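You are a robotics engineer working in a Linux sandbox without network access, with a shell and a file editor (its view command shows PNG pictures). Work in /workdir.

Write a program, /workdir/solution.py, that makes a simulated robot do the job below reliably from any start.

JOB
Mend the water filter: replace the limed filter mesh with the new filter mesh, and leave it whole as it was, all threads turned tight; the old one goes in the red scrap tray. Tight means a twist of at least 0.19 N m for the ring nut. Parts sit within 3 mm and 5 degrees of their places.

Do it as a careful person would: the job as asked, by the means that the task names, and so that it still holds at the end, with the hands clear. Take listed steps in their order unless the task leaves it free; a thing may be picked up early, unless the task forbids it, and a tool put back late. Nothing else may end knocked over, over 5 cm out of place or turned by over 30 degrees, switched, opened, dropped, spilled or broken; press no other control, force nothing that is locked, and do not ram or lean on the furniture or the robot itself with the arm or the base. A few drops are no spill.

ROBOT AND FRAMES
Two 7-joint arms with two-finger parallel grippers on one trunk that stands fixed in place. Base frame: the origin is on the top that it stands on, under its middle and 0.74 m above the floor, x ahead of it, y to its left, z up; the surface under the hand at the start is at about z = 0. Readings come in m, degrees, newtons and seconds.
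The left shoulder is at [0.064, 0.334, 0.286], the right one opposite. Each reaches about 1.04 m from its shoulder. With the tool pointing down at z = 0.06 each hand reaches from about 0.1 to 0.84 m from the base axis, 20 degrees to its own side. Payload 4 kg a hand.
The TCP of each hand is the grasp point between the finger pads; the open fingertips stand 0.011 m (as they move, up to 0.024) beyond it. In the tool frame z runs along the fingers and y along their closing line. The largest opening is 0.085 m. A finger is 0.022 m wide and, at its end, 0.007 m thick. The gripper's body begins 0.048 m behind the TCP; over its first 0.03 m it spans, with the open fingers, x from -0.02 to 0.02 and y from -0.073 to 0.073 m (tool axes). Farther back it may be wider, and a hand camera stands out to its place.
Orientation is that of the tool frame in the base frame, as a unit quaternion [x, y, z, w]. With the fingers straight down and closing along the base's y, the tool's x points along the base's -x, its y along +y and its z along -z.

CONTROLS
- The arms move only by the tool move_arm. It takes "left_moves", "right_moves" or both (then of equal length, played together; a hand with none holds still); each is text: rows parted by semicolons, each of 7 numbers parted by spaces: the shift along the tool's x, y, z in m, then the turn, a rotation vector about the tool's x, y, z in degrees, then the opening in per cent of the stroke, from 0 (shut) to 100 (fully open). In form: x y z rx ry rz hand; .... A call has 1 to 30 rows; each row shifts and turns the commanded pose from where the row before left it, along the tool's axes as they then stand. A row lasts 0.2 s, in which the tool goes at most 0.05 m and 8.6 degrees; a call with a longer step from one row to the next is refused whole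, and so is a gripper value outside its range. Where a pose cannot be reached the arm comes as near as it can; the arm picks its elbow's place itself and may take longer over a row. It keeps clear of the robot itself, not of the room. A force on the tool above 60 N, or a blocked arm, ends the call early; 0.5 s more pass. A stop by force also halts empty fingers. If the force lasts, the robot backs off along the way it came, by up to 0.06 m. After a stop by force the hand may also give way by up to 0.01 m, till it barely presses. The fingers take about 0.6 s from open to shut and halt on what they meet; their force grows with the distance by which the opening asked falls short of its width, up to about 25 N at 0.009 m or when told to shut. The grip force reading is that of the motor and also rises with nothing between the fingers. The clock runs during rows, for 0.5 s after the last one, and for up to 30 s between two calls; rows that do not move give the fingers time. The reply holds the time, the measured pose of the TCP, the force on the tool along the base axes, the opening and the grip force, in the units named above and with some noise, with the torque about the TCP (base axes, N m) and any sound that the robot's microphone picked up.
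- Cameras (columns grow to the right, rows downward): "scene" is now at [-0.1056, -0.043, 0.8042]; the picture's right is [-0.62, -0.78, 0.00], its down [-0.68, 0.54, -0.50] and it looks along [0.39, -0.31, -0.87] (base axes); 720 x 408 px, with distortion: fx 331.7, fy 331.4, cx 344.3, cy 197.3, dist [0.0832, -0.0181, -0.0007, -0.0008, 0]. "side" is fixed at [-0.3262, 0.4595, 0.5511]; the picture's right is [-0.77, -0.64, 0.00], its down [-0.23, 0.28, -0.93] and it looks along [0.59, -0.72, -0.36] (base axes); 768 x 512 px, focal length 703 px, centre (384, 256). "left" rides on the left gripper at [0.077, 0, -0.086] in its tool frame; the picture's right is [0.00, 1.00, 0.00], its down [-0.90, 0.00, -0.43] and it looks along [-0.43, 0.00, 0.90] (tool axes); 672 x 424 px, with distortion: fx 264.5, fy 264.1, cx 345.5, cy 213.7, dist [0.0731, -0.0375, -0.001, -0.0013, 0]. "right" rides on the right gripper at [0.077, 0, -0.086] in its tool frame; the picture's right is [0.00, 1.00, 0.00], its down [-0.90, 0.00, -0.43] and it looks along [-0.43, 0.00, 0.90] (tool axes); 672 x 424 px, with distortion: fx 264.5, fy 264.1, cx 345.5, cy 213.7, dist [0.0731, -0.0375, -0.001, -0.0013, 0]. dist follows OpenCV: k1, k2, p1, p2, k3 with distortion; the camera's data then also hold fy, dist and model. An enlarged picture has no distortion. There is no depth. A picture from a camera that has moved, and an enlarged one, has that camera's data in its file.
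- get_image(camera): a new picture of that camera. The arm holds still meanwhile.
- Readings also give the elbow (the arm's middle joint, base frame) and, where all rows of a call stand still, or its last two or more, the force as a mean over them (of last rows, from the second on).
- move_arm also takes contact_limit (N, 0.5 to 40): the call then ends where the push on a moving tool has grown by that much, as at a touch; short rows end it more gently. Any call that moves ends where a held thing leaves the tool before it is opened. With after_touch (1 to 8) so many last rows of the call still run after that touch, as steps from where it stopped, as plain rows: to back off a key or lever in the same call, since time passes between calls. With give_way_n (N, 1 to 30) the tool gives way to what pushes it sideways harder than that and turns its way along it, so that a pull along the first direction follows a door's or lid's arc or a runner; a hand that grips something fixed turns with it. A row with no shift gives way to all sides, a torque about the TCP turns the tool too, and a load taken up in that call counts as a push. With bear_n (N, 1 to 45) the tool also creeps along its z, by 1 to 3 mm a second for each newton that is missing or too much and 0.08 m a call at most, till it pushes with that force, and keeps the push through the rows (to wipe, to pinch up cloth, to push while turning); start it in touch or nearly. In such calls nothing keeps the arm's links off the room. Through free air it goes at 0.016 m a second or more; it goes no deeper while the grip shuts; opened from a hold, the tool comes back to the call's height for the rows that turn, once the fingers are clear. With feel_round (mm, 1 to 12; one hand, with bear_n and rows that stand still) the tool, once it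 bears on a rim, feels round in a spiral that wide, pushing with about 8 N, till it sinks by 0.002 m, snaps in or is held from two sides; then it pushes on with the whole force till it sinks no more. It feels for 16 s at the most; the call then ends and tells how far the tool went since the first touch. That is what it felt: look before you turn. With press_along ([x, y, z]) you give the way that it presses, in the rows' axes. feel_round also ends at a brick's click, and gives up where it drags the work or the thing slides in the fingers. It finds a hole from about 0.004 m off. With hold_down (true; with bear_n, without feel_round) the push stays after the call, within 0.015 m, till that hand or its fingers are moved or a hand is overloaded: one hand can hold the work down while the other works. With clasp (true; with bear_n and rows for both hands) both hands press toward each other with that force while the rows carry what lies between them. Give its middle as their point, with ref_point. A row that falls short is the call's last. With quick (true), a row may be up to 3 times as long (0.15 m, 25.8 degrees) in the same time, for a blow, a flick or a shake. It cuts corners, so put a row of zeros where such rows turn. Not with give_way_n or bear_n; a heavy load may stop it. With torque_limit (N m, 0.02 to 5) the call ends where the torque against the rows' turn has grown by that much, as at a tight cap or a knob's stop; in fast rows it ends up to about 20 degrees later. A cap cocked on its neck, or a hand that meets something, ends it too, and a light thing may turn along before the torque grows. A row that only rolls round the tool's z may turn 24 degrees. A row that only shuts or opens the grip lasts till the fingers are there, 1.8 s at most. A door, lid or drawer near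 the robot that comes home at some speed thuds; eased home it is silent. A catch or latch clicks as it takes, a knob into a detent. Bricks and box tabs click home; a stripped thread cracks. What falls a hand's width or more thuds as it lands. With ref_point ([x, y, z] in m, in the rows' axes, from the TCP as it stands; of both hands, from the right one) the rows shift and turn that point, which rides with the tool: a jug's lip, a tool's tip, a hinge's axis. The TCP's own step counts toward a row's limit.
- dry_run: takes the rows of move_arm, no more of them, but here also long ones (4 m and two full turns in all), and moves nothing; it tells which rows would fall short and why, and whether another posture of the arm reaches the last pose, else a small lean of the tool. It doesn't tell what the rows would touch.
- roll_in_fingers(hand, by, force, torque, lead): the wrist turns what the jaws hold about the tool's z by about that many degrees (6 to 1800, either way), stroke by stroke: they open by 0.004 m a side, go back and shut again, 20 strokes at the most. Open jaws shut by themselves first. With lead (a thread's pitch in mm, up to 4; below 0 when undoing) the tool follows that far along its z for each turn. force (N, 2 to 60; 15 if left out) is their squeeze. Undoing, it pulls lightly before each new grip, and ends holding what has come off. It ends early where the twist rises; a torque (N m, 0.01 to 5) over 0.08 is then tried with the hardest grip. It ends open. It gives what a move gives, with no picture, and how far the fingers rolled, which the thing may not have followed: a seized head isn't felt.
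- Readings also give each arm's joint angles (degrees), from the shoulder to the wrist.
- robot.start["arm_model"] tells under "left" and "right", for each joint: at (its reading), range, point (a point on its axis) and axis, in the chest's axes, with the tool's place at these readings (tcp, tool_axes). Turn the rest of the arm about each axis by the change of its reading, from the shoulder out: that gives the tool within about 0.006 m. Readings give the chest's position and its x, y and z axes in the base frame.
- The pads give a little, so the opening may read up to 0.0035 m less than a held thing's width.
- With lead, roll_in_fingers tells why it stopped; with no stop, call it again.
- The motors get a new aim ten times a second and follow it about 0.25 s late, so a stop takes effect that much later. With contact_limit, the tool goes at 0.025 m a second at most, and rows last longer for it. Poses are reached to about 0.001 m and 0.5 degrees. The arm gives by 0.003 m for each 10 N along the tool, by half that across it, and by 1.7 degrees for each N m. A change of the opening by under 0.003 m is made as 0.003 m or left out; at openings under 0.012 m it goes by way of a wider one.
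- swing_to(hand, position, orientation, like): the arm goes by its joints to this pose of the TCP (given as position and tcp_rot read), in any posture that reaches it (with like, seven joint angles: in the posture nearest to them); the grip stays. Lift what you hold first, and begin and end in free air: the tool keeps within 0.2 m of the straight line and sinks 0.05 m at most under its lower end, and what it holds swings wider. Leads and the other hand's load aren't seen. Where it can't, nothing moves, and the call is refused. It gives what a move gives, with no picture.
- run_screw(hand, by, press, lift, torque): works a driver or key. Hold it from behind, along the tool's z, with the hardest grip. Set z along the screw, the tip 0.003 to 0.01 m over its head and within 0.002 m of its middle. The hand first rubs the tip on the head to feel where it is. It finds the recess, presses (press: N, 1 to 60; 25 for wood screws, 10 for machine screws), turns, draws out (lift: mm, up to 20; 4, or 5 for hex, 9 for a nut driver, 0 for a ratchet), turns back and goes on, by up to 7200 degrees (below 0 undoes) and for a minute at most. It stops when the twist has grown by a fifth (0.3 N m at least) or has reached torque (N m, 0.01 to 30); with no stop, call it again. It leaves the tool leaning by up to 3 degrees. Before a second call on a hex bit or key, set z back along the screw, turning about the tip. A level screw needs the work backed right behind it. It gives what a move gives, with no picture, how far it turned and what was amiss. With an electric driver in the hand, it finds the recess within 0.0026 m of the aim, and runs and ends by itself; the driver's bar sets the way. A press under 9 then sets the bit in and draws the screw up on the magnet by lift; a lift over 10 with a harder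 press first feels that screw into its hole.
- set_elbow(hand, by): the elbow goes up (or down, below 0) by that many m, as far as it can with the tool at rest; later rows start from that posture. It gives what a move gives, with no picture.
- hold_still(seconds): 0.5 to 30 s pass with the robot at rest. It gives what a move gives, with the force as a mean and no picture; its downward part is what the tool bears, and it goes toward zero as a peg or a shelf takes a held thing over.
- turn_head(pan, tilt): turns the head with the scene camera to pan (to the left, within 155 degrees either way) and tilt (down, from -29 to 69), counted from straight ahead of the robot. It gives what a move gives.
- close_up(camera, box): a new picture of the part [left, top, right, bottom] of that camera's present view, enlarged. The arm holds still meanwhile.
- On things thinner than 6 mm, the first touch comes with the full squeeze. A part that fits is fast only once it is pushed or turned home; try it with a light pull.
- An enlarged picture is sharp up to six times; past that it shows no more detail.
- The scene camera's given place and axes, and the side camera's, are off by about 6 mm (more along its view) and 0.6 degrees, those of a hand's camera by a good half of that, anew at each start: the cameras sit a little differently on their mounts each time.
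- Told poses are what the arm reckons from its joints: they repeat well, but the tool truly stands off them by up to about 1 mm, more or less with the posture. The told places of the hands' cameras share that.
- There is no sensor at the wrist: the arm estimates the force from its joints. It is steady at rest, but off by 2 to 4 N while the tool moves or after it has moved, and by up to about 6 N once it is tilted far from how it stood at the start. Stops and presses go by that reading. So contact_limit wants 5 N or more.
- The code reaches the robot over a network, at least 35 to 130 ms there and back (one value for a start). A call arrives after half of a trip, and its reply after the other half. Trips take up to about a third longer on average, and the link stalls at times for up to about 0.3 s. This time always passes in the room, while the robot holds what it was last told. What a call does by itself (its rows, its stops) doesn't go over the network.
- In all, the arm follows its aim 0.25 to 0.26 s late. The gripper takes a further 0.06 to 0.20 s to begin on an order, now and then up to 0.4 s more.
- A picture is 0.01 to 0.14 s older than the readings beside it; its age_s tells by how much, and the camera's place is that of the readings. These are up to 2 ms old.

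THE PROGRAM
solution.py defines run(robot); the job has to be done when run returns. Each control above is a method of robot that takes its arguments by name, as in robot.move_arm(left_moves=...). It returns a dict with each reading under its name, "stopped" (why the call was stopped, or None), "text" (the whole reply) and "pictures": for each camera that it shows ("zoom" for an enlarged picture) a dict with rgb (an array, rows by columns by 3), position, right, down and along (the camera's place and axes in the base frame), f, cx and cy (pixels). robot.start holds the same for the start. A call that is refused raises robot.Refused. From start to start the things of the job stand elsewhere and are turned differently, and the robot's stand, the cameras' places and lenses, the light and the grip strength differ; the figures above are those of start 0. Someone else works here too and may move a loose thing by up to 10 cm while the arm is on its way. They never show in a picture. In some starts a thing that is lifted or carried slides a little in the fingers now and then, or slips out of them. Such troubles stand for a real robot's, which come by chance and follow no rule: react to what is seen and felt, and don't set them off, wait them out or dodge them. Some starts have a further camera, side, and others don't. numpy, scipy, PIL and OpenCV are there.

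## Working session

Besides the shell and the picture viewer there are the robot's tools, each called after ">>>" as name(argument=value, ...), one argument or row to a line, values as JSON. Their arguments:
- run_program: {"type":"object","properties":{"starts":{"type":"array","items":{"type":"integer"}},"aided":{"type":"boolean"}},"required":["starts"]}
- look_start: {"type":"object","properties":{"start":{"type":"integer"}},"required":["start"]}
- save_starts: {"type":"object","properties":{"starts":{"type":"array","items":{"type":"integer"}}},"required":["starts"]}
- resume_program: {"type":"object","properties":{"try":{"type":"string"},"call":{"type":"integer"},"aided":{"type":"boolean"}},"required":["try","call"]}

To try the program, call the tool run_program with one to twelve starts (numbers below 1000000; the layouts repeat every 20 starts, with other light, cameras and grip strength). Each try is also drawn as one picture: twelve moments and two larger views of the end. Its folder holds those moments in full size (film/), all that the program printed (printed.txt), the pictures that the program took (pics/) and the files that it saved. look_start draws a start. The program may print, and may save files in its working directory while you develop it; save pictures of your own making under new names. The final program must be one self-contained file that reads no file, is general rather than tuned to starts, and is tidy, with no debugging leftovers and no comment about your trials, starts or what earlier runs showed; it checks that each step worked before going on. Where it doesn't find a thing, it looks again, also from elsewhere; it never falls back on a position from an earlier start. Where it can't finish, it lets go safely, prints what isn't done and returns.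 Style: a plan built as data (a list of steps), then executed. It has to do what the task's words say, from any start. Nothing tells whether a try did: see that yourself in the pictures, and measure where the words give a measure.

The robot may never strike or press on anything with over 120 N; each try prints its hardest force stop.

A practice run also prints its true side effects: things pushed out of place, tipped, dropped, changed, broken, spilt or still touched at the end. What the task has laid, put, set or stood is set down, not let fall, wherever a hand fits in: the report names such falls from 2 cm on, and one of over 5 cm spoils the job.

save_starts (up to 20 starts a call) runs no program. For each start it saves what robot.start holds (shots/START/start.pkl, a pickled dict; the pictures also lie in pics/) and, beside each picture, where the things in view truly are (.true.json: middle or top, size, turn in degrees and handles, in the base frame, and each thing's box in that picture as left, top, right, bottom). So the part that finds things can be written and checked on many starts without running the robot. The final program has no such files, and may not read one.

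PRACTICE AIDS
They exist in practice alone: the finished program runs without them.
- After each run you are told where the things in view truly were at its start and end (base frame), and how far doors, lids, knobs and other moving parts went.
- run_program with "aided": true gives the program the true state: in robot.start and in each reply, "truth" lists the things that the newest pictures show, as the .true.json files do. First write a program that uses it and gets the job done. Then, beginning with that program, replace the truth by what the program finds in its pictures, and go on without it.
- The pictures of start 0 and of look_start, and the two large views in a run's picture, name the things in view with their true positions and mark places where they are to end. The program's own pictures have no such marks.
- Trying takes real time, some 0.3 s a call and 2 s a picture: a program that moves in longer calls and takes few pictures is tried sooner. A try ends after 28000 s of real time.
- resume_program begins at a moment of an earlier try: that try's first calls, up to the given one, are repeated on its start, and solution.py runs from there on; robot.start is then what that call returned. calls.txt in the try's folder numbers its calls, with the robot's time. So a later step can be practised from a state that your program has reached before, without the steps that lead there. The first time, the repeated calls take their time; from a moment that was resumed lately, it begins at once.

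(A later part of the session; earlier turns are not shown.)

```bash
cd /workdir && cat src/55_things.py
```

```text
# ---------------------------------------------------------------------------- what is where

SEATED = 0.004          # a part seen this near to its seat is on it; one that has caught stands much higher


def poses_at(points, headings, tilts):
    """Every pose made of one of these points, headings and tilts."""
    return np.array([(*point, heading, tilt) for point in np.atleast_2d(points) for heading in headings for tilt in tilts])


def grasps(part, place, tilts, headings=HEADINGS):
    """Poses that take a part by the end that is toward the hand, with the closing line square to its axis."""
    if abs(place.axis[2]) < 0.98:
        headings = np.unique(bearing(place.axis) + 180.0 * (np.round((np.array(headings) - bearing(place.axis)) / 180.0) % 2))
    poses = poses_at(part.middle(place), headings, tilts)
    toward_hand = np.clip(-2.0 * axes_of(poses)[..., 2] @ place.axis, -1.0, 1.0)[:, None] * place.axis
    # A flat part is held nearer to the fingertips, and these stay above what it rests on.
    held_at = min(part.grip, part.height - 0.0065)
    poses = drawn_back(shifted(poses, (held_at - part.height / 2) * toward_hand), part.grip - held_at)
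    tilt = np.radians(poses[:, 4])
    least = part.lowest(place)[2] + 0.002 + part.fingertips * np.cos(tilt) + 0.011 * np.abs(np.sin(tilt))
    poses[:, 2] = np.maximum(poses[:, 2], least)
    return poses


def righting_grasps(part, place):
    """Grasps from which tilting the hand the other way brings a part a quarter turn nearer to upright."""
    poses = grasps(part, place, (50.0, -40.0))
    leans = part.lean(place.axis @ axes_of(poses))
    return poses if place.axis[2] < -0.5 else poses[np.abs(leans) < 60.0]


class Hold:
    """A part in the fingers; its place there, and how far off the camera sees it, are in the tool frame."""

    def __init__(self, arm, part, place):
        self.arm, self.part, self.inside, self.bias = arm, part, None, np.zeros(3)
        self.note(place)

    def note(self, place):
        """Keep where the part is; between flat pads it is central, and square to their closing line."""
        if self.part.reversible and place.axis @ self.arm.axes[:, 2] > 0:
            place = Place(place.at(self.part.height), -place.axis)
        flat = self.arm.axes * (1.0, 0.0, 1.0)
        self.inside = Place(flat.T @ (place.foot - self.arm.position), unit(flat.T @ place.axis))

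    def place_at(self, point, axes):
        return Place(point + axes @ self.inside.foot, axes @ self.inside.axis)

    @property
    def place(self):
        return self.place_at(self.arm.position, self.arm.axes)

    @property
    def lowest(self):
        return self.part.lowest(self.place)

    @property
    def lean(self):
        return self.part.lean(self.inside.axis)

    @property
    def pitches(self):
        """The angles from upright at which the hand can bring the part to rest, the least first."""
        side = 90.0 + np.degrees(self.part.droop)
        return [pitch for pitch in (0.0, side, -side, 180.0) if abs(wrap(self.lean + pitch)) < 65.0]

    @property
    def firm(self):
        return self.part.width - 0.007 < self.arm.width < 2 * self.part.radius + 0.004

    @property
    def balls(self):
        """Balls of the tool frame that fill the part."""
        balls, across = fill(self.part.radius, self.part.height), np.array([0.0, 1.0, 0.0])
        turned = balls[:, :3] @ [np.cross(across, self.inside.axis), across, self.inside.axis]
        return with_radius(self.inside.foot + turned, balls[:, 3])

    def poses(self, point, headings, pitch=0.0):
        """The hand's poses that rest the part on a point, at this angle from upright."""
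        poses = poses_at(point, headings, [wrap(self.lean + pitch)])
        return shifted(poses, -np.array([self.part.lowest(self.place_at(0.0, axes)) for axes in axes_of(poses)]))


class Bench:
    """Where the filter, the tray and the loose parts are."""

    def __init__(self, filter_xy, tray_points, new_mesh_xy):
        self.filter, self.lengthwise = filter_xy, 0.0
        self.places = {NUT: standing(filter_xy, NUT_TIGHT_Z), BOWL: standing(filter_xy, BOWL.seat),
                       OLD_MESH: standing(filter_xy, OLD_MESH.seat), NEW_MESH: standing(new_mesh_xy)}
        self.tray = self.tray_block = None
        self.move_tray(tray_points)

    def move_filter(self, xy):
        for place in filter(self.on_filter, self.places.values()):
            place.foot[:2] += xy - self.filter
        self.filter = np.array(xy)

    def move_tray(self, points):
        middle, (length, width), heading = cv2.minAreaRect(points[:, :2].astype(np.float32))
        self.tray, self.tray_block = np.array(middle), (*middle, heading, length / 2, width / 2, 0.0, TRAY_RIM)

    def on_filter(self, place):
        return place.upright and 0.033 < place.foot[2] < 0.06 and np.linalg.norm(place.foot[:2] - self.filter) < 0.008

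    def seated(self, part):
        place = self.places.get(part)
        return place is not None and self.on_filter(place) and place.foot[2] - part.seat < SEATED

    def in_tray(self, point):
        return block_gaps(np.append(point[:2], 0.0), self.tray_block) == 0.0

    def floor(self, point):
        return TRAY_FLOOR if self.in_tray(point) else 0.0

    def aloft(self, part):
        """Whether a part is higher up than the bench or the tray would bear it."""
        return part.lowest(self.places[part])[2] > TRAY_FLOOR + 0.008

    def head_blocks(self):
        return [(*self.filter, self.lengthwise, *sizes) for sizes in HEAD_BLOCKS]

    def rim_blocks(self):
        _, _, heading, length, width, _, _ = self.tray_block
        sides = zip(heading + np.arange(0.0, 360.0, 90.0), [length, width] * 2, [width, length] * 2)
        return [(*self.tray + out * level(turn)[:2], turn, 0.0, half, 0.003, TRAY_RIM) for turn, out, half in sides]

    def part_blocks(self, but=None):
        return [part.block(place) for part, place in self.places.items() if part is not but]

    def blocks(self, work=None, leeway=0.0):
        """The known things as blocks, cut back by a leeway, but for those at a point where the hand has work."""
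        blocks = self.head_blocks() + self.part_blocks()
        if work is not None:
            blocks = [block for block in blocks if np.linalg.norm(block[:2] - work[:2]) > 0.012]
        blocks += self.rim_blocks() if work is not None and self.in_tray(work) else [self.tray_block]
        return np.array(blocks) - (0, 0, 0, 0, 0, leeway, leeway)

    # what pictures show

    def seal_in(self, picture):
        return Sight(picture, SEAL_SHAPE).fit(standing(self.filter, SEAL_Z), 0.0015, shifts=np.eye(3)[:2])

    def see_seal(self, picture):
        """Take the filter's axis from its red seal, if that shows."""
        seal = self.seal_in(picture)
        if seal.match > SURE and np.linalg.norm(seal.place.foot[:2] - self.filter) < 0.006:
            self.move_filter(seal.place.foot[:2])

    def see_hose_tails(self, picture):
        """Take the way that the filter head lies from the brass tails at both of its ends."""
        headings = np.arange(0.0, 360.0, 2.0)
        points = np.append(self.filter, HOSE_TAIL_Z) + np.linspace(0.05, 0.076, 12)[:, None, None] * level(headings)
        brass = np.clip(sample(hue(picture.logs(2.0), "brass"), picture.project(points)), 0.0, 1.5).mean(axis=0)
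        self.lengthwise = headings[ndimage.gaussian_filter1d(brass.reshape(2, -1).sum(axis=0), 2.0, mode="wrap").argmax()]

    def see_on_filter(self, picture, part, z):
        """The fit of a part that sits on the filter at about this height."""
        sight, start = Sight(picture, part.shape), standing(self.filter, z)
        fit = sight.fit(start, 0.0015)
        if fit.match < SURE or np.linalg.norm((fit.place.foot - start.foot) * (1, 1, 0.4)) > 0.004:
            return Fit()
        # The filter's own edges can pass for the clear bowl's, but the bowl dims the seal.
        if part is BOWL and fit.match < self.seal_in(picture).match:
            return Fit()
        low = part.seat - fit.place.foot[2]
        return sight.raised(fit, low) if part is not NUT and abs(low) < SEATED else fit

    def see_at_rest(self, picture, part, near, reach, likely=UP):
        """The fit of a part that rests on the bench or in the tray, or leans on something, within reach of a point."""
        fits, others = [], self.head_blocks() + self.part_blocks(but=part)
        shapes = (STANDING_BOWL_SHAPE, STANDING_BOWL_SHAPE, LYING_BOWL_SHAPE) if part is BOWL else repeat(part.shape)
        for axes, shape in zip(part.rests, shapes):
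            sight = Sight(picture, shape)
            fit = sight.on_level(part, near * (1, 1, 0), reach, axes, others)
            if not fit or not beside(part.middle(fit.place), others):
                continue
            gap = block_gaps(part.middle(fit.place) * (1, 1, 0), others + self.rim_blocks())
            may_lean = gap < max(part.radius, part.height / 2)
            if may_lean:
                fit = max(fit, sight.fit(fit.place, 0.004, turns=np.eye(3)), key=match_of)
            # Its depth is better known from what it rests on than from its size in the picture.
            sunk = self.floor(part.middle(fit.place)) - part.lowest(fit.place)[2]
            if abs(sunk) < 0.1 * (picture.origin[2] - part.middle(fit.place)[2]):
                fit.weight += 0.02 * (fit.place.axis @ likely)
                fits.append(fit if may_lean and sunk < 0.0 else sight.raised(fit, sunk))
        return strongest(fits)

    def see_caught(self, picture, part):
        """The fit of a part that has caught on the filter, however it lies there."""
        return Sight(picture, part.shape).anyhow(part, np.append(self.filter, 0.0), HEAD_RADIUS, np.arange(0.03, 0.13, 0.018))

    def see_tray(self, picture):
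        """Take the tray's outline from a picture taken over it; tell whether it shows."""
        red = cv2.morphologyEx((hue(picture.logs(1.0), "red") > 0.6).astype(np.uint8), cv2.MORPH_OPEN, disc(4))
        if not red.any():
            return False
        points = picture.on_level(np.argwhere(red)[::5, ::-1].astype(float), TRAY_RIM / 2)
        points = points[(np.linalg.norm(points[:, :2] - self.tray, axis=-1) < 0.22)
                        & (np.linalg.norm(points[:, :2] - self.filter, axis=-1) > 0.06)]
        if len(points) < 200:
            return False
        self.move_tray(points[np.linalg.norm(points - np.median(points, axis=0), axis=-1) < 0.16])
        return True
```

```bash
cd /workdir && sed -n 1,300p src/60_job.py
```

```text
# ---------------------------------------------------------------------------- the job

STAND_OFF = 0.07        # from this far back a hand looks at what it is about to take
HOVER = 0.09            # from this high, at the most, it lowers a part
ROOMY, TIGHT = 0.02, 0.002  # gaps round the arm
PARK = np.array([0.36, 0.0, 0.36, 0.0, 0.0])
TILTS = (0.0, 15.0, -15.0, 25.0, -25.0, 35.0, -35.0, 45.0, 55.0)
# How things show from afar: colour, height of it, least and most area, and the distance to the bare bench round them.
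PATCHES = {"filter": ("blue", 0.04, (6e-4, 5e-3), 0.1),
           "new mesh": ("green", 0.035, (8e-5, 1.8e-3), 0.045),
           "scrap tray": ("red", 0.02, (3e-3, 4e-2), 0.125)}


class Job:
    """The steps of the work, and the looking and handling that they are made of."""

    def __init__(self, robot):
        self.link = Link(robot)
        self.arms = [Arm(self.link, side) for side in ("right", "left")]
        self.eyes = {arm: Eye(arm) for arm in self.arms}
        self.bench = self.room = self.first_view = self.first_parts = None
        self.worker = self.heading = self.hold = None
        self.parked, self.barred_grasps, self.false_leads = set(), [], []

    # choosing poses and going there

    def costs(self, arm, poses, opening, blocks, room=TIGHT):
        """How awkward each pose is, with the way out along the fingers; endless where it leaves too little room."""
        gaps = np.min([self.room.gap(arm, drawn_back(poses, back), opening, blocks) for back in (0.0, STAND_OFF)], axis=0)
        twist = np.abs(wrap(poses[:, 3] - arm.azimuth(poses)))
        costs = np.abs(poses[:, 4]) / 25.0 + twist / 100.0 - np.minimum(gaps, 0.03) / 0.008
        return np.where((gaps > room) & (twist < 145.0), costs, np.inf)

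    def ranked(self, arm, poses, opening, blocks, room=TIGHT):
        costs = self.costs(arm, poses, opening, blocks, room) if len(poses) else []
        return [poses[k] for k in np.argsort(costs) if np.isfinite(costs[k])]

    def filter_pose(self, z, twist=0.0):
        return np.array([*self.bench.filter, z, self.heading + twist, 0.0])

    def go(self, arm, goal):
        """Bring a hand to a pose by a clear way; tell whether there was one."""
        if abs(arm.twist()) > 150.0:
            arm.unwind()
        arm.lift_elbow()
        load = self.hold.balls if self.hold and self.hold.arm is arm else np.zeros((0, 4))
        for poses in islice(self.room.routes(arm, goal, arm.width, self.bench.blocks(), load), 7):
            if arm.in_reach(poses):
                self.parked.discard(arm)
                arm.follow(poses)
                self.check_hold()
                if np.linalg.norm(arm.position - goal[:3]) > 0.01:
                    raise Setback(f"the {arm.side} hand was stopped on its way")
                arm.lift_elbow()
                return True
        return False

    def go_to_one(self, arm, poses, offset=lambda pose: pose):
        """Go to the first of these poses, offset, to which there is a way; give that pose, or None."""
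        if poses:
            self.withdraw(but=arm)
        return next((pose for pose in poses[:6] if self.go(arm, offset(pose))), None)

    def go_to_filter(self, pose):
        if self.go_to_one(self.worker, [pose]) is None:
            raise Trouble("the hand finds no way to the filter")

    def free_spots(self):
        """Points of bare bench with room for a part, the nearest to the filter first."""
        spots = self.room.spots[::3]
        spots = spots[block_gaps(spots, self.bench.blocks()) > 0.05]
        return spots[np.argsort(np.linalg.norm(spots[:, :2] - self.bench.filter, axis=-1))]

    def handy_spots(self):
        """Free spots near the filter on which the working hand can take a part from above, the best first."""
        spots, blocks = self.free_spots()[:400], self.bench.blocks()
        gaps = np.column_stack([self.room.gap(self.worker, poses_at(spots + 0.025 * UP, [heading], [0.0]), STROKE, blocks)
                                for heading in HEADINGS[::4]])
        costs = (np.linalg.norm(spots[:, :2] - self.bench.filter, axis=-1) / 0.1 - np.clip(gaps, 0.0, 0.07).mean(axis=1) / 0.015
                 - np.minimum(block_gaps(spots, blocks), 0.08) / 0.02 - np.minimum(spots[:, 0], 0.2) / 0.08)
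        return spots[[k for k in np.argsort(costs) if gaps[k].max() > 0.008][::4]]

    # looking

    def head_picture(self, pan):
        self.link.call("turn_head", pan=pan, tilt=60)
        return Picture(self.link.call("get_image", camera="scene")["pictures"]["scene"])

    def bench_views(self):
        """The bench as the head sees it, ahead and to both sides, and then as the hands do."""
        robot = np.vstack([MAST_BALLS] + [arm.body() for arm in self.arms])
        for pan in (0, -45, 45):
            yield BenchView(self.head_picture(pan), robot)
        for eye in self.eyes.values():
            yield BenchView(eye.wide(), robot)

    def locate(self, *names):
        """The first view of the bench, and the points of each of these things, from as many views as it takes."""
        found, first = {}, None
        for view in self.bench_views():
            first = first or view
            for name in set(names) - found.keys():
                for points in view.patches(*PATCHES[name])[:1]:
                    found[name] = points
            if len(found) == len(names):
                return first, *(found[name] for name in names)
        raise Trouble(f"the {' and the '.join(set(names) - found.keys())} cannot be seen")

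    def look_at(self, arm, part):
        """Measure a part that should be before the hand; if it is not there, search for it and begin anew."""
        bench, believed = self.bench, self.bench.places[part]
        picture = self.eyes[arm].close(part.middle(believed), 0.06)
        if bench.on_filter(believed):
            if part is not NUT:
                bench.see_seal(picture)
            fit = bench.see_on_filter(picture, part, believed.foot[2])
        elif bench.aloft(part):
            fit = Sight(picture, part.shape).fit(believed, 0.004, turns=np.eye(3))
        else:
            fit = bench.see_at_rest(picture, part, part.middle(believed), 0.035, believed.axis)
        if not fit:
            self.doubt(part)
            raise Setback(f"the {part.name} was not where it should be")
        bench.places[part] = fit.place
        return fit.place

    def doubt(self, part):
        """Note that the place known for a part has led to nothing, and search for it."""
        self.false_leads.append((part, part.middle(self.bench.places[part])))
        self.search(part)

    def doubts(self, part, place):
        """How often this place has led to nothing."""
        return sum(other is part and np.linalg.norm(part.middle(place) - point) < 0.015 for other, point in self.false_leads)

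    def search(self, part):
        """Look for a part till it shows plainly, or else take its best sighting; doubted places count less."""
        best, most = None, FAINT
        for fit, enough in self.sightings(part):
            if fit and self.room.is_open(part.middle(fit.place)):
                worth = fit.match - 0.1 * self.doubts(part, fit.place)
                if worth > most:
                    best, most = fit.place, worth
            if most > enough:
                break
        if best is None:
            raise Trouble(f"the {part.name} cannot be found")
        self.bench.places[part] = best

    def sightings(self, part):
        """Fits of a part, and the match that settles it: where the bench has changed, on the filter, where it last was."""
        bench, last = self.bench, part.middle(self.bench.places[part]) * (1, 1, 0)
        self.withdraw()
        changes = next(self.bench_views()).changes(self.first_view, block_balls(self.first_parts + bench.part_blocks(but=part)))
        for point in islice(filter(self.room.is_open, changes), 4):
            for picture in islice(self.pictures(point, 0.08), 1):
                yield bench.see_at_rest(picture, part, point, 0.05), SURE
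        self.go_to_filter(self.filter_pose(0.2))
        of_filter = self.eyes[self.worker].close(np.append(bench.filter, 0.06), 0.1)
        yield bench.see_on_filter(of_filter, part, part.seat), PLAIN
        if not part.shape.clear:
            yield bench.see_caught(of_filter, part), PLAIN
        for picture in self.pictures(last, 0.13):
            yield bench.see_at_rest(picture, part, last, 0.15), SURE

    def pictures(self, point, radius):
        """Pictures of what lies round a point, from one side after another, by a hand that can get there."""
        for arm in sorted(self.arms, key=lambda arm: arm is not self.worker):
            poses = drawn_back(poses_at(point, HEADINGS, TILTS), radius + 0.07)
            poses = self.ranked(arm, poses, arm.width, self.bench.blocks())
            pose = self.go_to_one(arm, poses)
            if pose is not None:
                while pose is not None:
                    yield self.eyes[arm].close(point, radius)
                    poses = [other for other in poses if abs(wrap(other[3] - pose[3])) > 100.0]
                    pose = self.go_to_one(arm, poses)
                return

    def see_in_hand(self):
        """A picture of the held part, and the place at which it shows there, or None."""
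        hold = self.hold
        believed, (x, y, z) = Place(hold.place.foot + hold.arm.axes @ hold.bias, hold.place.axis), hold.arm.axes.T
        middle = hold.part.middle(believed)
        picture = self.eyes[hold.arm].close(middle, 0.06)
        sight = Sight(picture, hold.part.shape)
        near = sight.fit(believed, 0.0015, turns=(y,))
        slides = np.mgrid[-0.012:0.0121:0.002, -0.01:0.0201:0.002, -0.8:0.81:0.1].reshape(3, -1, 1)
        axes = Rotation.from_rotvec(slides[2] * y).apply(believed.axis)
        far = sight.best(middle + slides[0] * x + slides[1] * z, axes, 0.002, turns=(y,))
        fit = far if far.weight > near.weight + 0.03 else near
        return picture, fit.place if fit else None

    def look_in_hand(self):
        """Measure how the held part sits in the fingers, where it may have slid or turned; give the picture."""
        hold, axis = self.hold, self.hold.inside.axis
        picture, seen = self.see_in_hand()
        if seen:
            hold.note(Place(seen.foot - hold.arm.axes @ hold.bias, seen.axis))
        if hold.inside.axis @ axis < 0.99:
            raise Setback(f"the {hold.part.name} has turned in the fingers")
        return picture

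    # handling

    def check_hold(self):
        """If the part has left the fingers, search for it and begin anew."""
        hold = self.hold
        if hold and not hold.firm:
            self.hold, self.bench.places[hold.part] = None, standing(hold.lowest)
            hold.arm.fingers(hold.part.opening)
            hold.arm.move(shifted(hold.arm.pose, 0.04 * UP))
            self.search(hold.part)
            raise Setback(f"the {hold.part.name} slipped out of the fingers")

    def approach(self, arm, part, poses, opening):
        """Bring the open fingers round a part, by the first grasp that has a way to it; tell whether one had."""
        believed = self.bench.places[part]
        planned = self.go_to_one(arm, poses, lambda pose: drawn_back(pose, STAND_OFF))
        if planned is None:
            return False
        arm.fingers(part.opening)
        seen = self.look_at(arm, part)
        grasp = grasps(part, seen, planned[4:], planned[3:4])[0]
        alike = abs(seen.axis @ believed.axis) if part.reversible else seen.axis @ believed.axis
        if np.linalg.norm(grasp[:3] - planned[:3]) > 0.01 or alike < 0.97:
            raise Setback(f"the {part.name} is not quite where it was thought to be")
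        if self.bench.on_filter(seen) and part in (NUT, BOWL):
            grasp[:2] = (grasp[:2] + self.bench.filter) / 2
        arm.opening = opening
        arm.move(drawn_back(grasp, STAND_OFF))
        arm.settle(drawn_back(grasp, STAND_OFF))
        # A touch just short of the grasp is only put up with where a second look has shown the part still there.
        again = any(np.linalg.norm(barred[:3] - grasp[:3]) < 0.01 for barred in self.barred_grasps)
        if not (arm.feel(grasp) or arm.feel(grasp) or again and np.linalg.norm(arm.position - grasp[:3]) < 0.006):
            arm.move(drawn_back(grasp, STAND_OFF))
            self.barred_grasps.append(grasp)
            raise Setback(f"the fingers met something on the way to the {part.name}")
        return True

    def take(self, arm, part, poses, opening):
        """Grasp a part and lift it clear; tell whether the hand could get to it."""
        if not self.approach(arm, part, poses, opening):
            return False
        place = self.bench.places[part]
        clear = part.over + 0.02 if self.bench.aloft(part) else 0.05
        if part is NUT and self.bench.on_filter(place):
            place = self.unscrew(arm)
        else:
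            arm.fingers(0.0)
        hold = Hold(arm, part, place)
        if not hold.firm:
            self.barred_grasps.append(arm.pose)
            self.let_go(arm)
            raise Setback(f"the fingers did not get the {part.name}")
        self.hold = hold
        del self.bench.places[part]
        # The part has not moved yet, so its first sight tells how far off the camera sees it.
        _, seen = self.see_in_hand()
        if seen and np.linalg.norm(seen.at(part.grip) - hold.place.at(part.grip)) < 0.008:
            hold.bias = (seen.at(part.grip) - hold.place.at(part.grip)) @ arm.axes
        arm.move(shifted(arm.pose, max(clear - hold.lowest[2], 0.02) * UP), step=0.008)
        self.check_hold()
        return True

    def untried(self, poses):
        """These grasps, without those that are like one that has failed."""
        for barred in self.barred_grasps:
            turned = np.hypot(wrap(poses[:, 3] - barred[3]), poses[:, 4] - barred[4])
            poses = poses[(np.linalg.norm(poses[:, :3] - barred[:3], axis=-1) > 0.015) | (turned > 25.0)]
        return poses

    def pick_up(self, part, tilts=(0.0,)):
        """Take a part: if it stands, by the working hand at one of these tilts; else as can be done."""
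        bench, place = self.bench, self.bench.places[part]
        arms = sorted(self.arms, key=lambda arm: arm is not self.worker)
        if place.upright:
            ways = [(self.worker, grasps(part, place, [tilt]), 0.0) for tilt in tilts]
        else:
            ways = [(arm, righting_grasps(part, place), 0.0) for arm in arms]
        ways += [(arm, grasps(part, place, TILTS), leeway) for leeway in (0.0, 0.008, 0.02) for arm in arms]
        ways = [(arm, self.untried(poses), leeway) for arm, poses, leeway in ways]
        if part in (NUT, BOWL) and bench.on_filter(place):
            ways = [(self.worker, grasps(part, place, [0.0], [self.heading]), 0.0)]
        for arm, poses, leeway in ways:
            opening = part.width + 0.014 if leeway else part.opening
            if self.take(arm, part, self.ranked(arm, poses, opening, bench.blocks(part.middle(place), leeway)), opening):
                return
        if self.doubts(part, place):
            raise Trouble(f"no hand can get to the {part.name}")
        self.doubt(part)
        raise Setback(f"no hand could get to where the {part.name} was thought to be")

    def unscrew(self, arm):
        """Undo the ring nut till it is off its thread and still held; give its place then."""
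        foot = self.bench.places[NUT].foot
        for _ in range(4):
            start = arm.position[2]
            reply = arm.work("roll_in_fingers", hand=arm.side, by=-600, force=25, lead=-NUT_PITCH_MM)
```

```bash
cd /workdir && sed -n 301,574p src/60_job.py
```

```text
            if "still held" in reply["text"]:
                arm.opening = 0.0
                return standing(self.bench.filter, arm.position[2] - NUT.grip)
            foot[2] = min(foot[2] + arm.position[2] - start, NUT.seat)
            arm.fingers(NUT.opening)
            arm.unwind()
            arm.settle(self.filter_pose(foot[2] + NUT.grip))
        self.let_go(arm)
        raise Setback("the ring nut has not come off")

    def let_go(self, arm):
        """Open the fingers and draw them back."""
        if self.hold:
            self.bench.places[self.hold.part], self.hold = self.hold.place, None
        arm.fingers(min(arm.width + 0.035, STROKE))
        arm.move(drawn_back(arm.pose, STAND_OFF))

    def lower(self, point, heading, pitch, height):
        """Bring the held part to a height over a point and down till it touches; give what is left to go."""
        hold = self.hold
        hold.arm.settle(hold.poses(point + height * UP, [heading], pitch)[0])
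        self.check_hold()
        for _ in range(2):
            hold.arm.feel(hold.poses(point - 0.008 * UP, [heading], pitch)[0])
            self.check_hold()
            if hold.lowest[2] - point[2] < 0.002:
                break
        return hold.lowest[2] - point[2]

    def resting_poses(self, points, pitch):
        """Poses that rest the held part on these points; if not upright, so that it can be righted from there."""
        hold, part = self.hold, self.hold.part

        def serves(pose):
            place = hold.place_at(pose[:3], axes_of(pose))
            return place.upright or any(self.ranked(arm, righting_grasps(part, place), part.opening, self.bench.blocks(), room)
                                        for arm in self.arms)

        for room, point in product((ROOMY, TIGHT), points):
            poses = self.ranked(hold.arm, hold.poses(point, HEADINGS, pitch), part.opening, self.bench.blocks(point), room)
            yield from islice(filter(serves, poses), 2)

    def hover(self, height, pitches, *choices):
        """Bring the held part to a height over the first of these points that has a way; give point, heading and pitch."""
        hold = self.hold
        for pitch, points in product(pitches, choices):
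            poses = list(islice(self.resting_poses(points, pitch), 6))
            pose = self.go_to_one(hold.arm, poses, lambda pose: shifted(pose, height * UP))
            if pose is not None:
                return hold.part.lowest(hold.place_at(pose[:3], axes_of(pose))), pose[3], pitch
        raise Trouble(f"the {hold.arm.side} hand finds no way to set the {hold.part.name} down")

    def set_down(self, point, heading, pitch, height):
        """Rest the held part on the point under it, and see how it has come to rest."""
        arm, part = self.hold.arm, self.hold.part
        self.look_in_hand()
        if self.lower(point, heading, pitch, height) > 0.012:
            arm.move(shifted(arm.pose, height * UP))
            self.room.give_up_spot(point)
            raise Setback(f"something is under the {part.name}")
        self.let_go(arm)
        self.look_at(arm, part)

    def set_aside(self):
        self.set_down(*self.hover(0.03, self.hold.pitches, self.handy_spots(), self.free_spots()[::3]), 0.03)

    def fetch(self, part, point, headings, tilts):
        """Get a part into the working hand so that it can be stood on a point, by way of a free spot if need be."""
        worker = self.worker

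        def cost(poses):
            above = self.room.gap(worker, shifted(poses, HOVER * UP), part.width, self.bench.blocks(point))
            return self.costs(worker, poses, part.opening, self.bench.blocks(point))[above > 0.01].min(initial=np.inf)

        costs = {tilt: cost(poses_at(point + part.grip * UP, headings, [tilt])) for tilt in tilts}
        for _ in range(6):
            hold = self.hold
            if hold and hold.arm is worker and abs(hold.lean) < max(tilts) + 7.0 and cost(hold.poses(point, headings)) < np.inf:
                return
            if hold:
                self.set_aside()
            self.pick_up(part, [tilt for tilt in sorted(costs, key=costs.get) if costs[tilt] < np.inf])
        raise Trouble(f"no hand can bring the {part.name} to its place")

    def put_on(self, part):
        """Bring a part over the filter head, lower it till it is home, and let it go."""
        arm, bench, height = self.worker, self.bench, part.over + 0.012 - part.seat
        self.fetch(part, np.append(bench.filter, part.seat), [self.heading], TILTS[:3])
        hold = self.hold
        self.go_to_filter(hold.poses(np.append(bench.filter, part.seat + height + 0.008), [self.heading])[0])
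        picture = self.look_in_hand()
        if part is NEW_MESH:
            bench.see_seal(picture)
        if self.lower(np.append(bench.filter, part.seat), self.heading, 0.0, height) > 0.002:
            arm.work("move_arm", **arm.moves([[0.0] * 6] * 15), bear_n=5, feel_round=4, press_along=list(-arm.axes[2]))
            self.check_hold()
        if hold.place.foot[2] - part.seat > 0.002:
            with suppress(Setback):
                self.look_in_hand()
        if hold.place.foot[2] - part.seat > 0.003 or hold.place.axis[2] < 0.99:
            arm.move(shifted(arm.pose, (part.seat + height - hold.lowest[2]) * UP), step=0.008)
            self.check_hold()
            self.set_aside()
            raise Setback(f"the {part.name} did not go home")
        self.let_go(arm)

    # the steps

    def park(self):
        """Raise both hands and turn them to their own sides."""
        for arm in self.arms:
            start = arm.polar(arm.pose, arm.twist())
            raised = np.array([start[0] - 0.02, start[1], PARK[2], start[3], 0.0])
            drawn_in = np.array([PARK[0] + 0.02, start[1], PARK[2], 0.6 * start[3], 0.0])
            if not arm.follow(arm.sweep([start, raised, drawn_in, PARK])):
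                raise Setback(f"the {arm.side} arm did not reach its resting place")
            arm.lift_elbow()
            arm.untangle()
            self.parked.add(arm)

    def survey(self):
        """Find the filter, the tray and the new mesh, and map what else stands on the bench."""
        self.first_view, nut, tray, new_mesh = self.locate("filter", "scrap tray", "new mesh")
        self.bench = Bench(nut.mean(axis=0)[:2], tray, new_mesh.mean(axis=0))
        self.first_parts = self.bench.part_blocks()
        self.room = Room(self.arms, self.first_view, self.bench.blocks())

    def measure_filter(self):
        """Choose the working hand, and find the filter's axis and that camera's error from several views."""
        bench = self.bench

        def awkwardness(arm):
            at_filter = self.costs(arm, poses_at((*bench.filter, 0.066), HEADINGS, [0.0]), STROKE, bench.blocks(bench.filter))
            at_tray = self.costs(arm, poses_at((*bench.tray, 0.05), HEADINGS, TILTS), OLD_MESH.opening, bench.blocks(bench.tray))
            return np.median(at_filter) + at_tray.min() + abs(np.linalg.norm(bench.filter - arm.shoulder[:2]) - 0.45) / 0.2

        arm = self.worker = min(self.arms, key=awkwardness)
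        self.heading = arm.azimuth(np.append(bench.filter, 0.0))
        sightings = []
        for z, twist in ((0.22, 0.0), (0.14, 90.0), (0.2, 45.0), (0.14, -90.0), (0.14, 0.0)):
            if self.go(arm, self.filter_pose(z, twist)):
                near, reach = bench.places[NUT].foot, 0.012 if sightings else 0.05
                sight = Sight(self.eyes[arm].close(near, 0.045 + reach), NUT_SHAPE)
                # The camera's error along its view makes the nut seem higher or lower.
                fit = max((sight.on_level(NUT, near + rise * UP, reach) for rise in np.linspace(-0.015, 0.015, 5)), key=match_of)
                if fit:
                    sightings.append((sight.picture, fit.place.at(NUT.height)))
                    bench.move_filter(sight.raised(fit, NUT_TIGHT_Z - fit.place.foot[2]).place.foot[:2])
        if len(sightings) < 3:
            raise Setback("the ring nut was not seen from enough sides")
        point, misfit = self.eyes[arm].calibrate(sightings, NUT_TIGHT_Z + NUT.height)
        bench.move_filter(point[:2])
        bench.see_hose_tails(sightings[0][0])
        if misfit > 1.5:
            raise Setback("the views of the ring nut do not agree")

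    def put_aside(self, part):
        """Take a part off the filter and set it on the bench."""
        if not self.hold and (self.bench.aloft(part) or self.bench.in_tray(self.bench.places[part].foot)):
            self.pick_up(part)
        if self.hold:
            self.set_aside()

    def scrap(self, part):
        """Stand a part in the tray."""
        bench, eye = self.bench, self.eyes[self.worker]
        try:
            self.fetch(part, np.append(bench.tray, TRAY_FLOOR), HEADINGS, TILTS)
        except Trouble:
            if not self.hold and bench.in_tray(part.middle(bench.places[part])):
                return
            raise
        point, heading, _ = self.hover(HOVER, [0.0], [np.append(bench.tray, TRAY_FLOOR)])
        if not bench.see_tray(eye.wide()):
            self.withdraw()
            bench.move_tray(self.locate("scrap tray")[1])
            raise Setback("the scrap tray was not where it should be")
        if np.linalg.norm(bench.tray - point[:2]) > 0.02:
            raise Setback("the scrap tray is not quite where it was thought to be")
        self.set_down((point + np.append(bench.tray, TRAY_FLOOR)) / 2, heading, 0.0, TRAY_RIM + 0.015)
        bench.see_tray(eye.wide())
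        if not bench.in_tray(part.middle(bench.places[part])):
            raise Setback(f"the {part.name} is not in the tray")

    def fit(self, part):
        """Put a part on the filter head, and see that it sits there."""
        if self.bench.seated(part):
            self.go_to_filter(self.filter_pose(part.seat + part.grip + STAND_OFF))
        else:
            self.put_on(part)
        self.look_at(self.worker, part)
        if not self.bench.seated(part):
            raise Setback(f"the {part.name} does not sit right")

    def tighten(self):
        """Screw the ring nut home."""
        arm, places = self.worker, self.bench.places
        if self.hold or not self.bench.on_filter(places[NUT]):
            self.fit(NUT)
        if not self.approach(arm, NUT, [self.filter_pose(places[NUT].foot[2] + NUT.grip)], NUT.opening):
            raise Trouble("the hand finds no way to the filter")
        start = arm.position[2]
        for _ in range(3):
            reply = arm.work("roll_in_fingers", hand=arm.side, by=600, force=25, lead=NUT_PITCH_MM, torque=NUT_TORQUE)
            if reply["stopped"]:
                break
        places[NUT].foot[2] = max(places[NUT].foot[2] + arm.position[2] - start, NUT_TIGHT_Z)
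        self.let_go(arm)
        arm.unwind()
        home = self.look_at(arm, NUT).foot[2] < NUT_TIGHT_Z + 0.0025
        tight = "torque asked for" in reply["text"]
        if tight and not home:
            self.pick_up(NUT)
            raise Setback("the ring nut jammed on its thread")
        if not tight:
            raise Setback("the ring nut is not tight yet")

    def withdraw(self, but=None):
        """Bring the arms to their resting places."""
        for arm in self.arms:
            if arm is not but and arm not in self.parked:
                if not self.go(arm, arm.unpolar(PARK)):
                    raise Trouble(f"the {arm.side} arm finds no way back")
                arm.untangle()
                self.parked.add(arm)

    def give_up(self):
        """Set down what is held, on a free spot or else where it is, and draw the hands clear."""
        with suppress(Setback, Trouble, self.link.robot.Refused):
            if self.hold:
                self.set_aside()
        with suppress(Setback, Trouble, self.link.robot.Refused):
            if self.hold:
                self.hold.arm.feel(shifted(self.hold.arm.pose, -(self.hold.lowest[2] + 0.005) * UP))
                self.let_go(self.hold.arm)
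            if self.room:
                self.withdraw()


PLAN = [
    ("move the hands out of the view", Job.park),
    ("look over the bench", Job.survey),
    ("measure the filter", Job.measure_filter),
    ("unscrew the ring nut and put it aside", Job.put_aside, NUT),
    ("lift off the bowl and put it aside", Job.put_aside, BOWL),
    ("put the limed mesh in the scrap tray", Job.scrap, OLD_MESH),
    ("fit the new mesh", Job.fit, NEW_MESH),
    ("fit the bowl", Job.fit, BOWL),
    ("put the ring nut on", Job.fit, NUT),
    ("tighten the ring nut", Job.tighten),
    ("draw the hands clear", Job.withdraw),
]
ATTEMPTS = 15


def carry_out(job, text, step, *parts):
    for _ in range(ATTEMPTS):
        try:
            return step(job, *parts)
        except Setback as setback:
            print(f"To {text}: {setback}; going on from there.")
    raise Trouble("it went wrong too often")


def run(robot):
    job = Job(robot)
    for number, entry in enumerate(PLAN):
        try:
            carry_out(job, *entry)
        except Exception as trouble:
            job.give_up()
            print(f"Stopped: {trouble}. Not done: {'; '.join(rest[0] for rest in PLAN[number:])}.")
            return
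    print("The filter is mended.")
```

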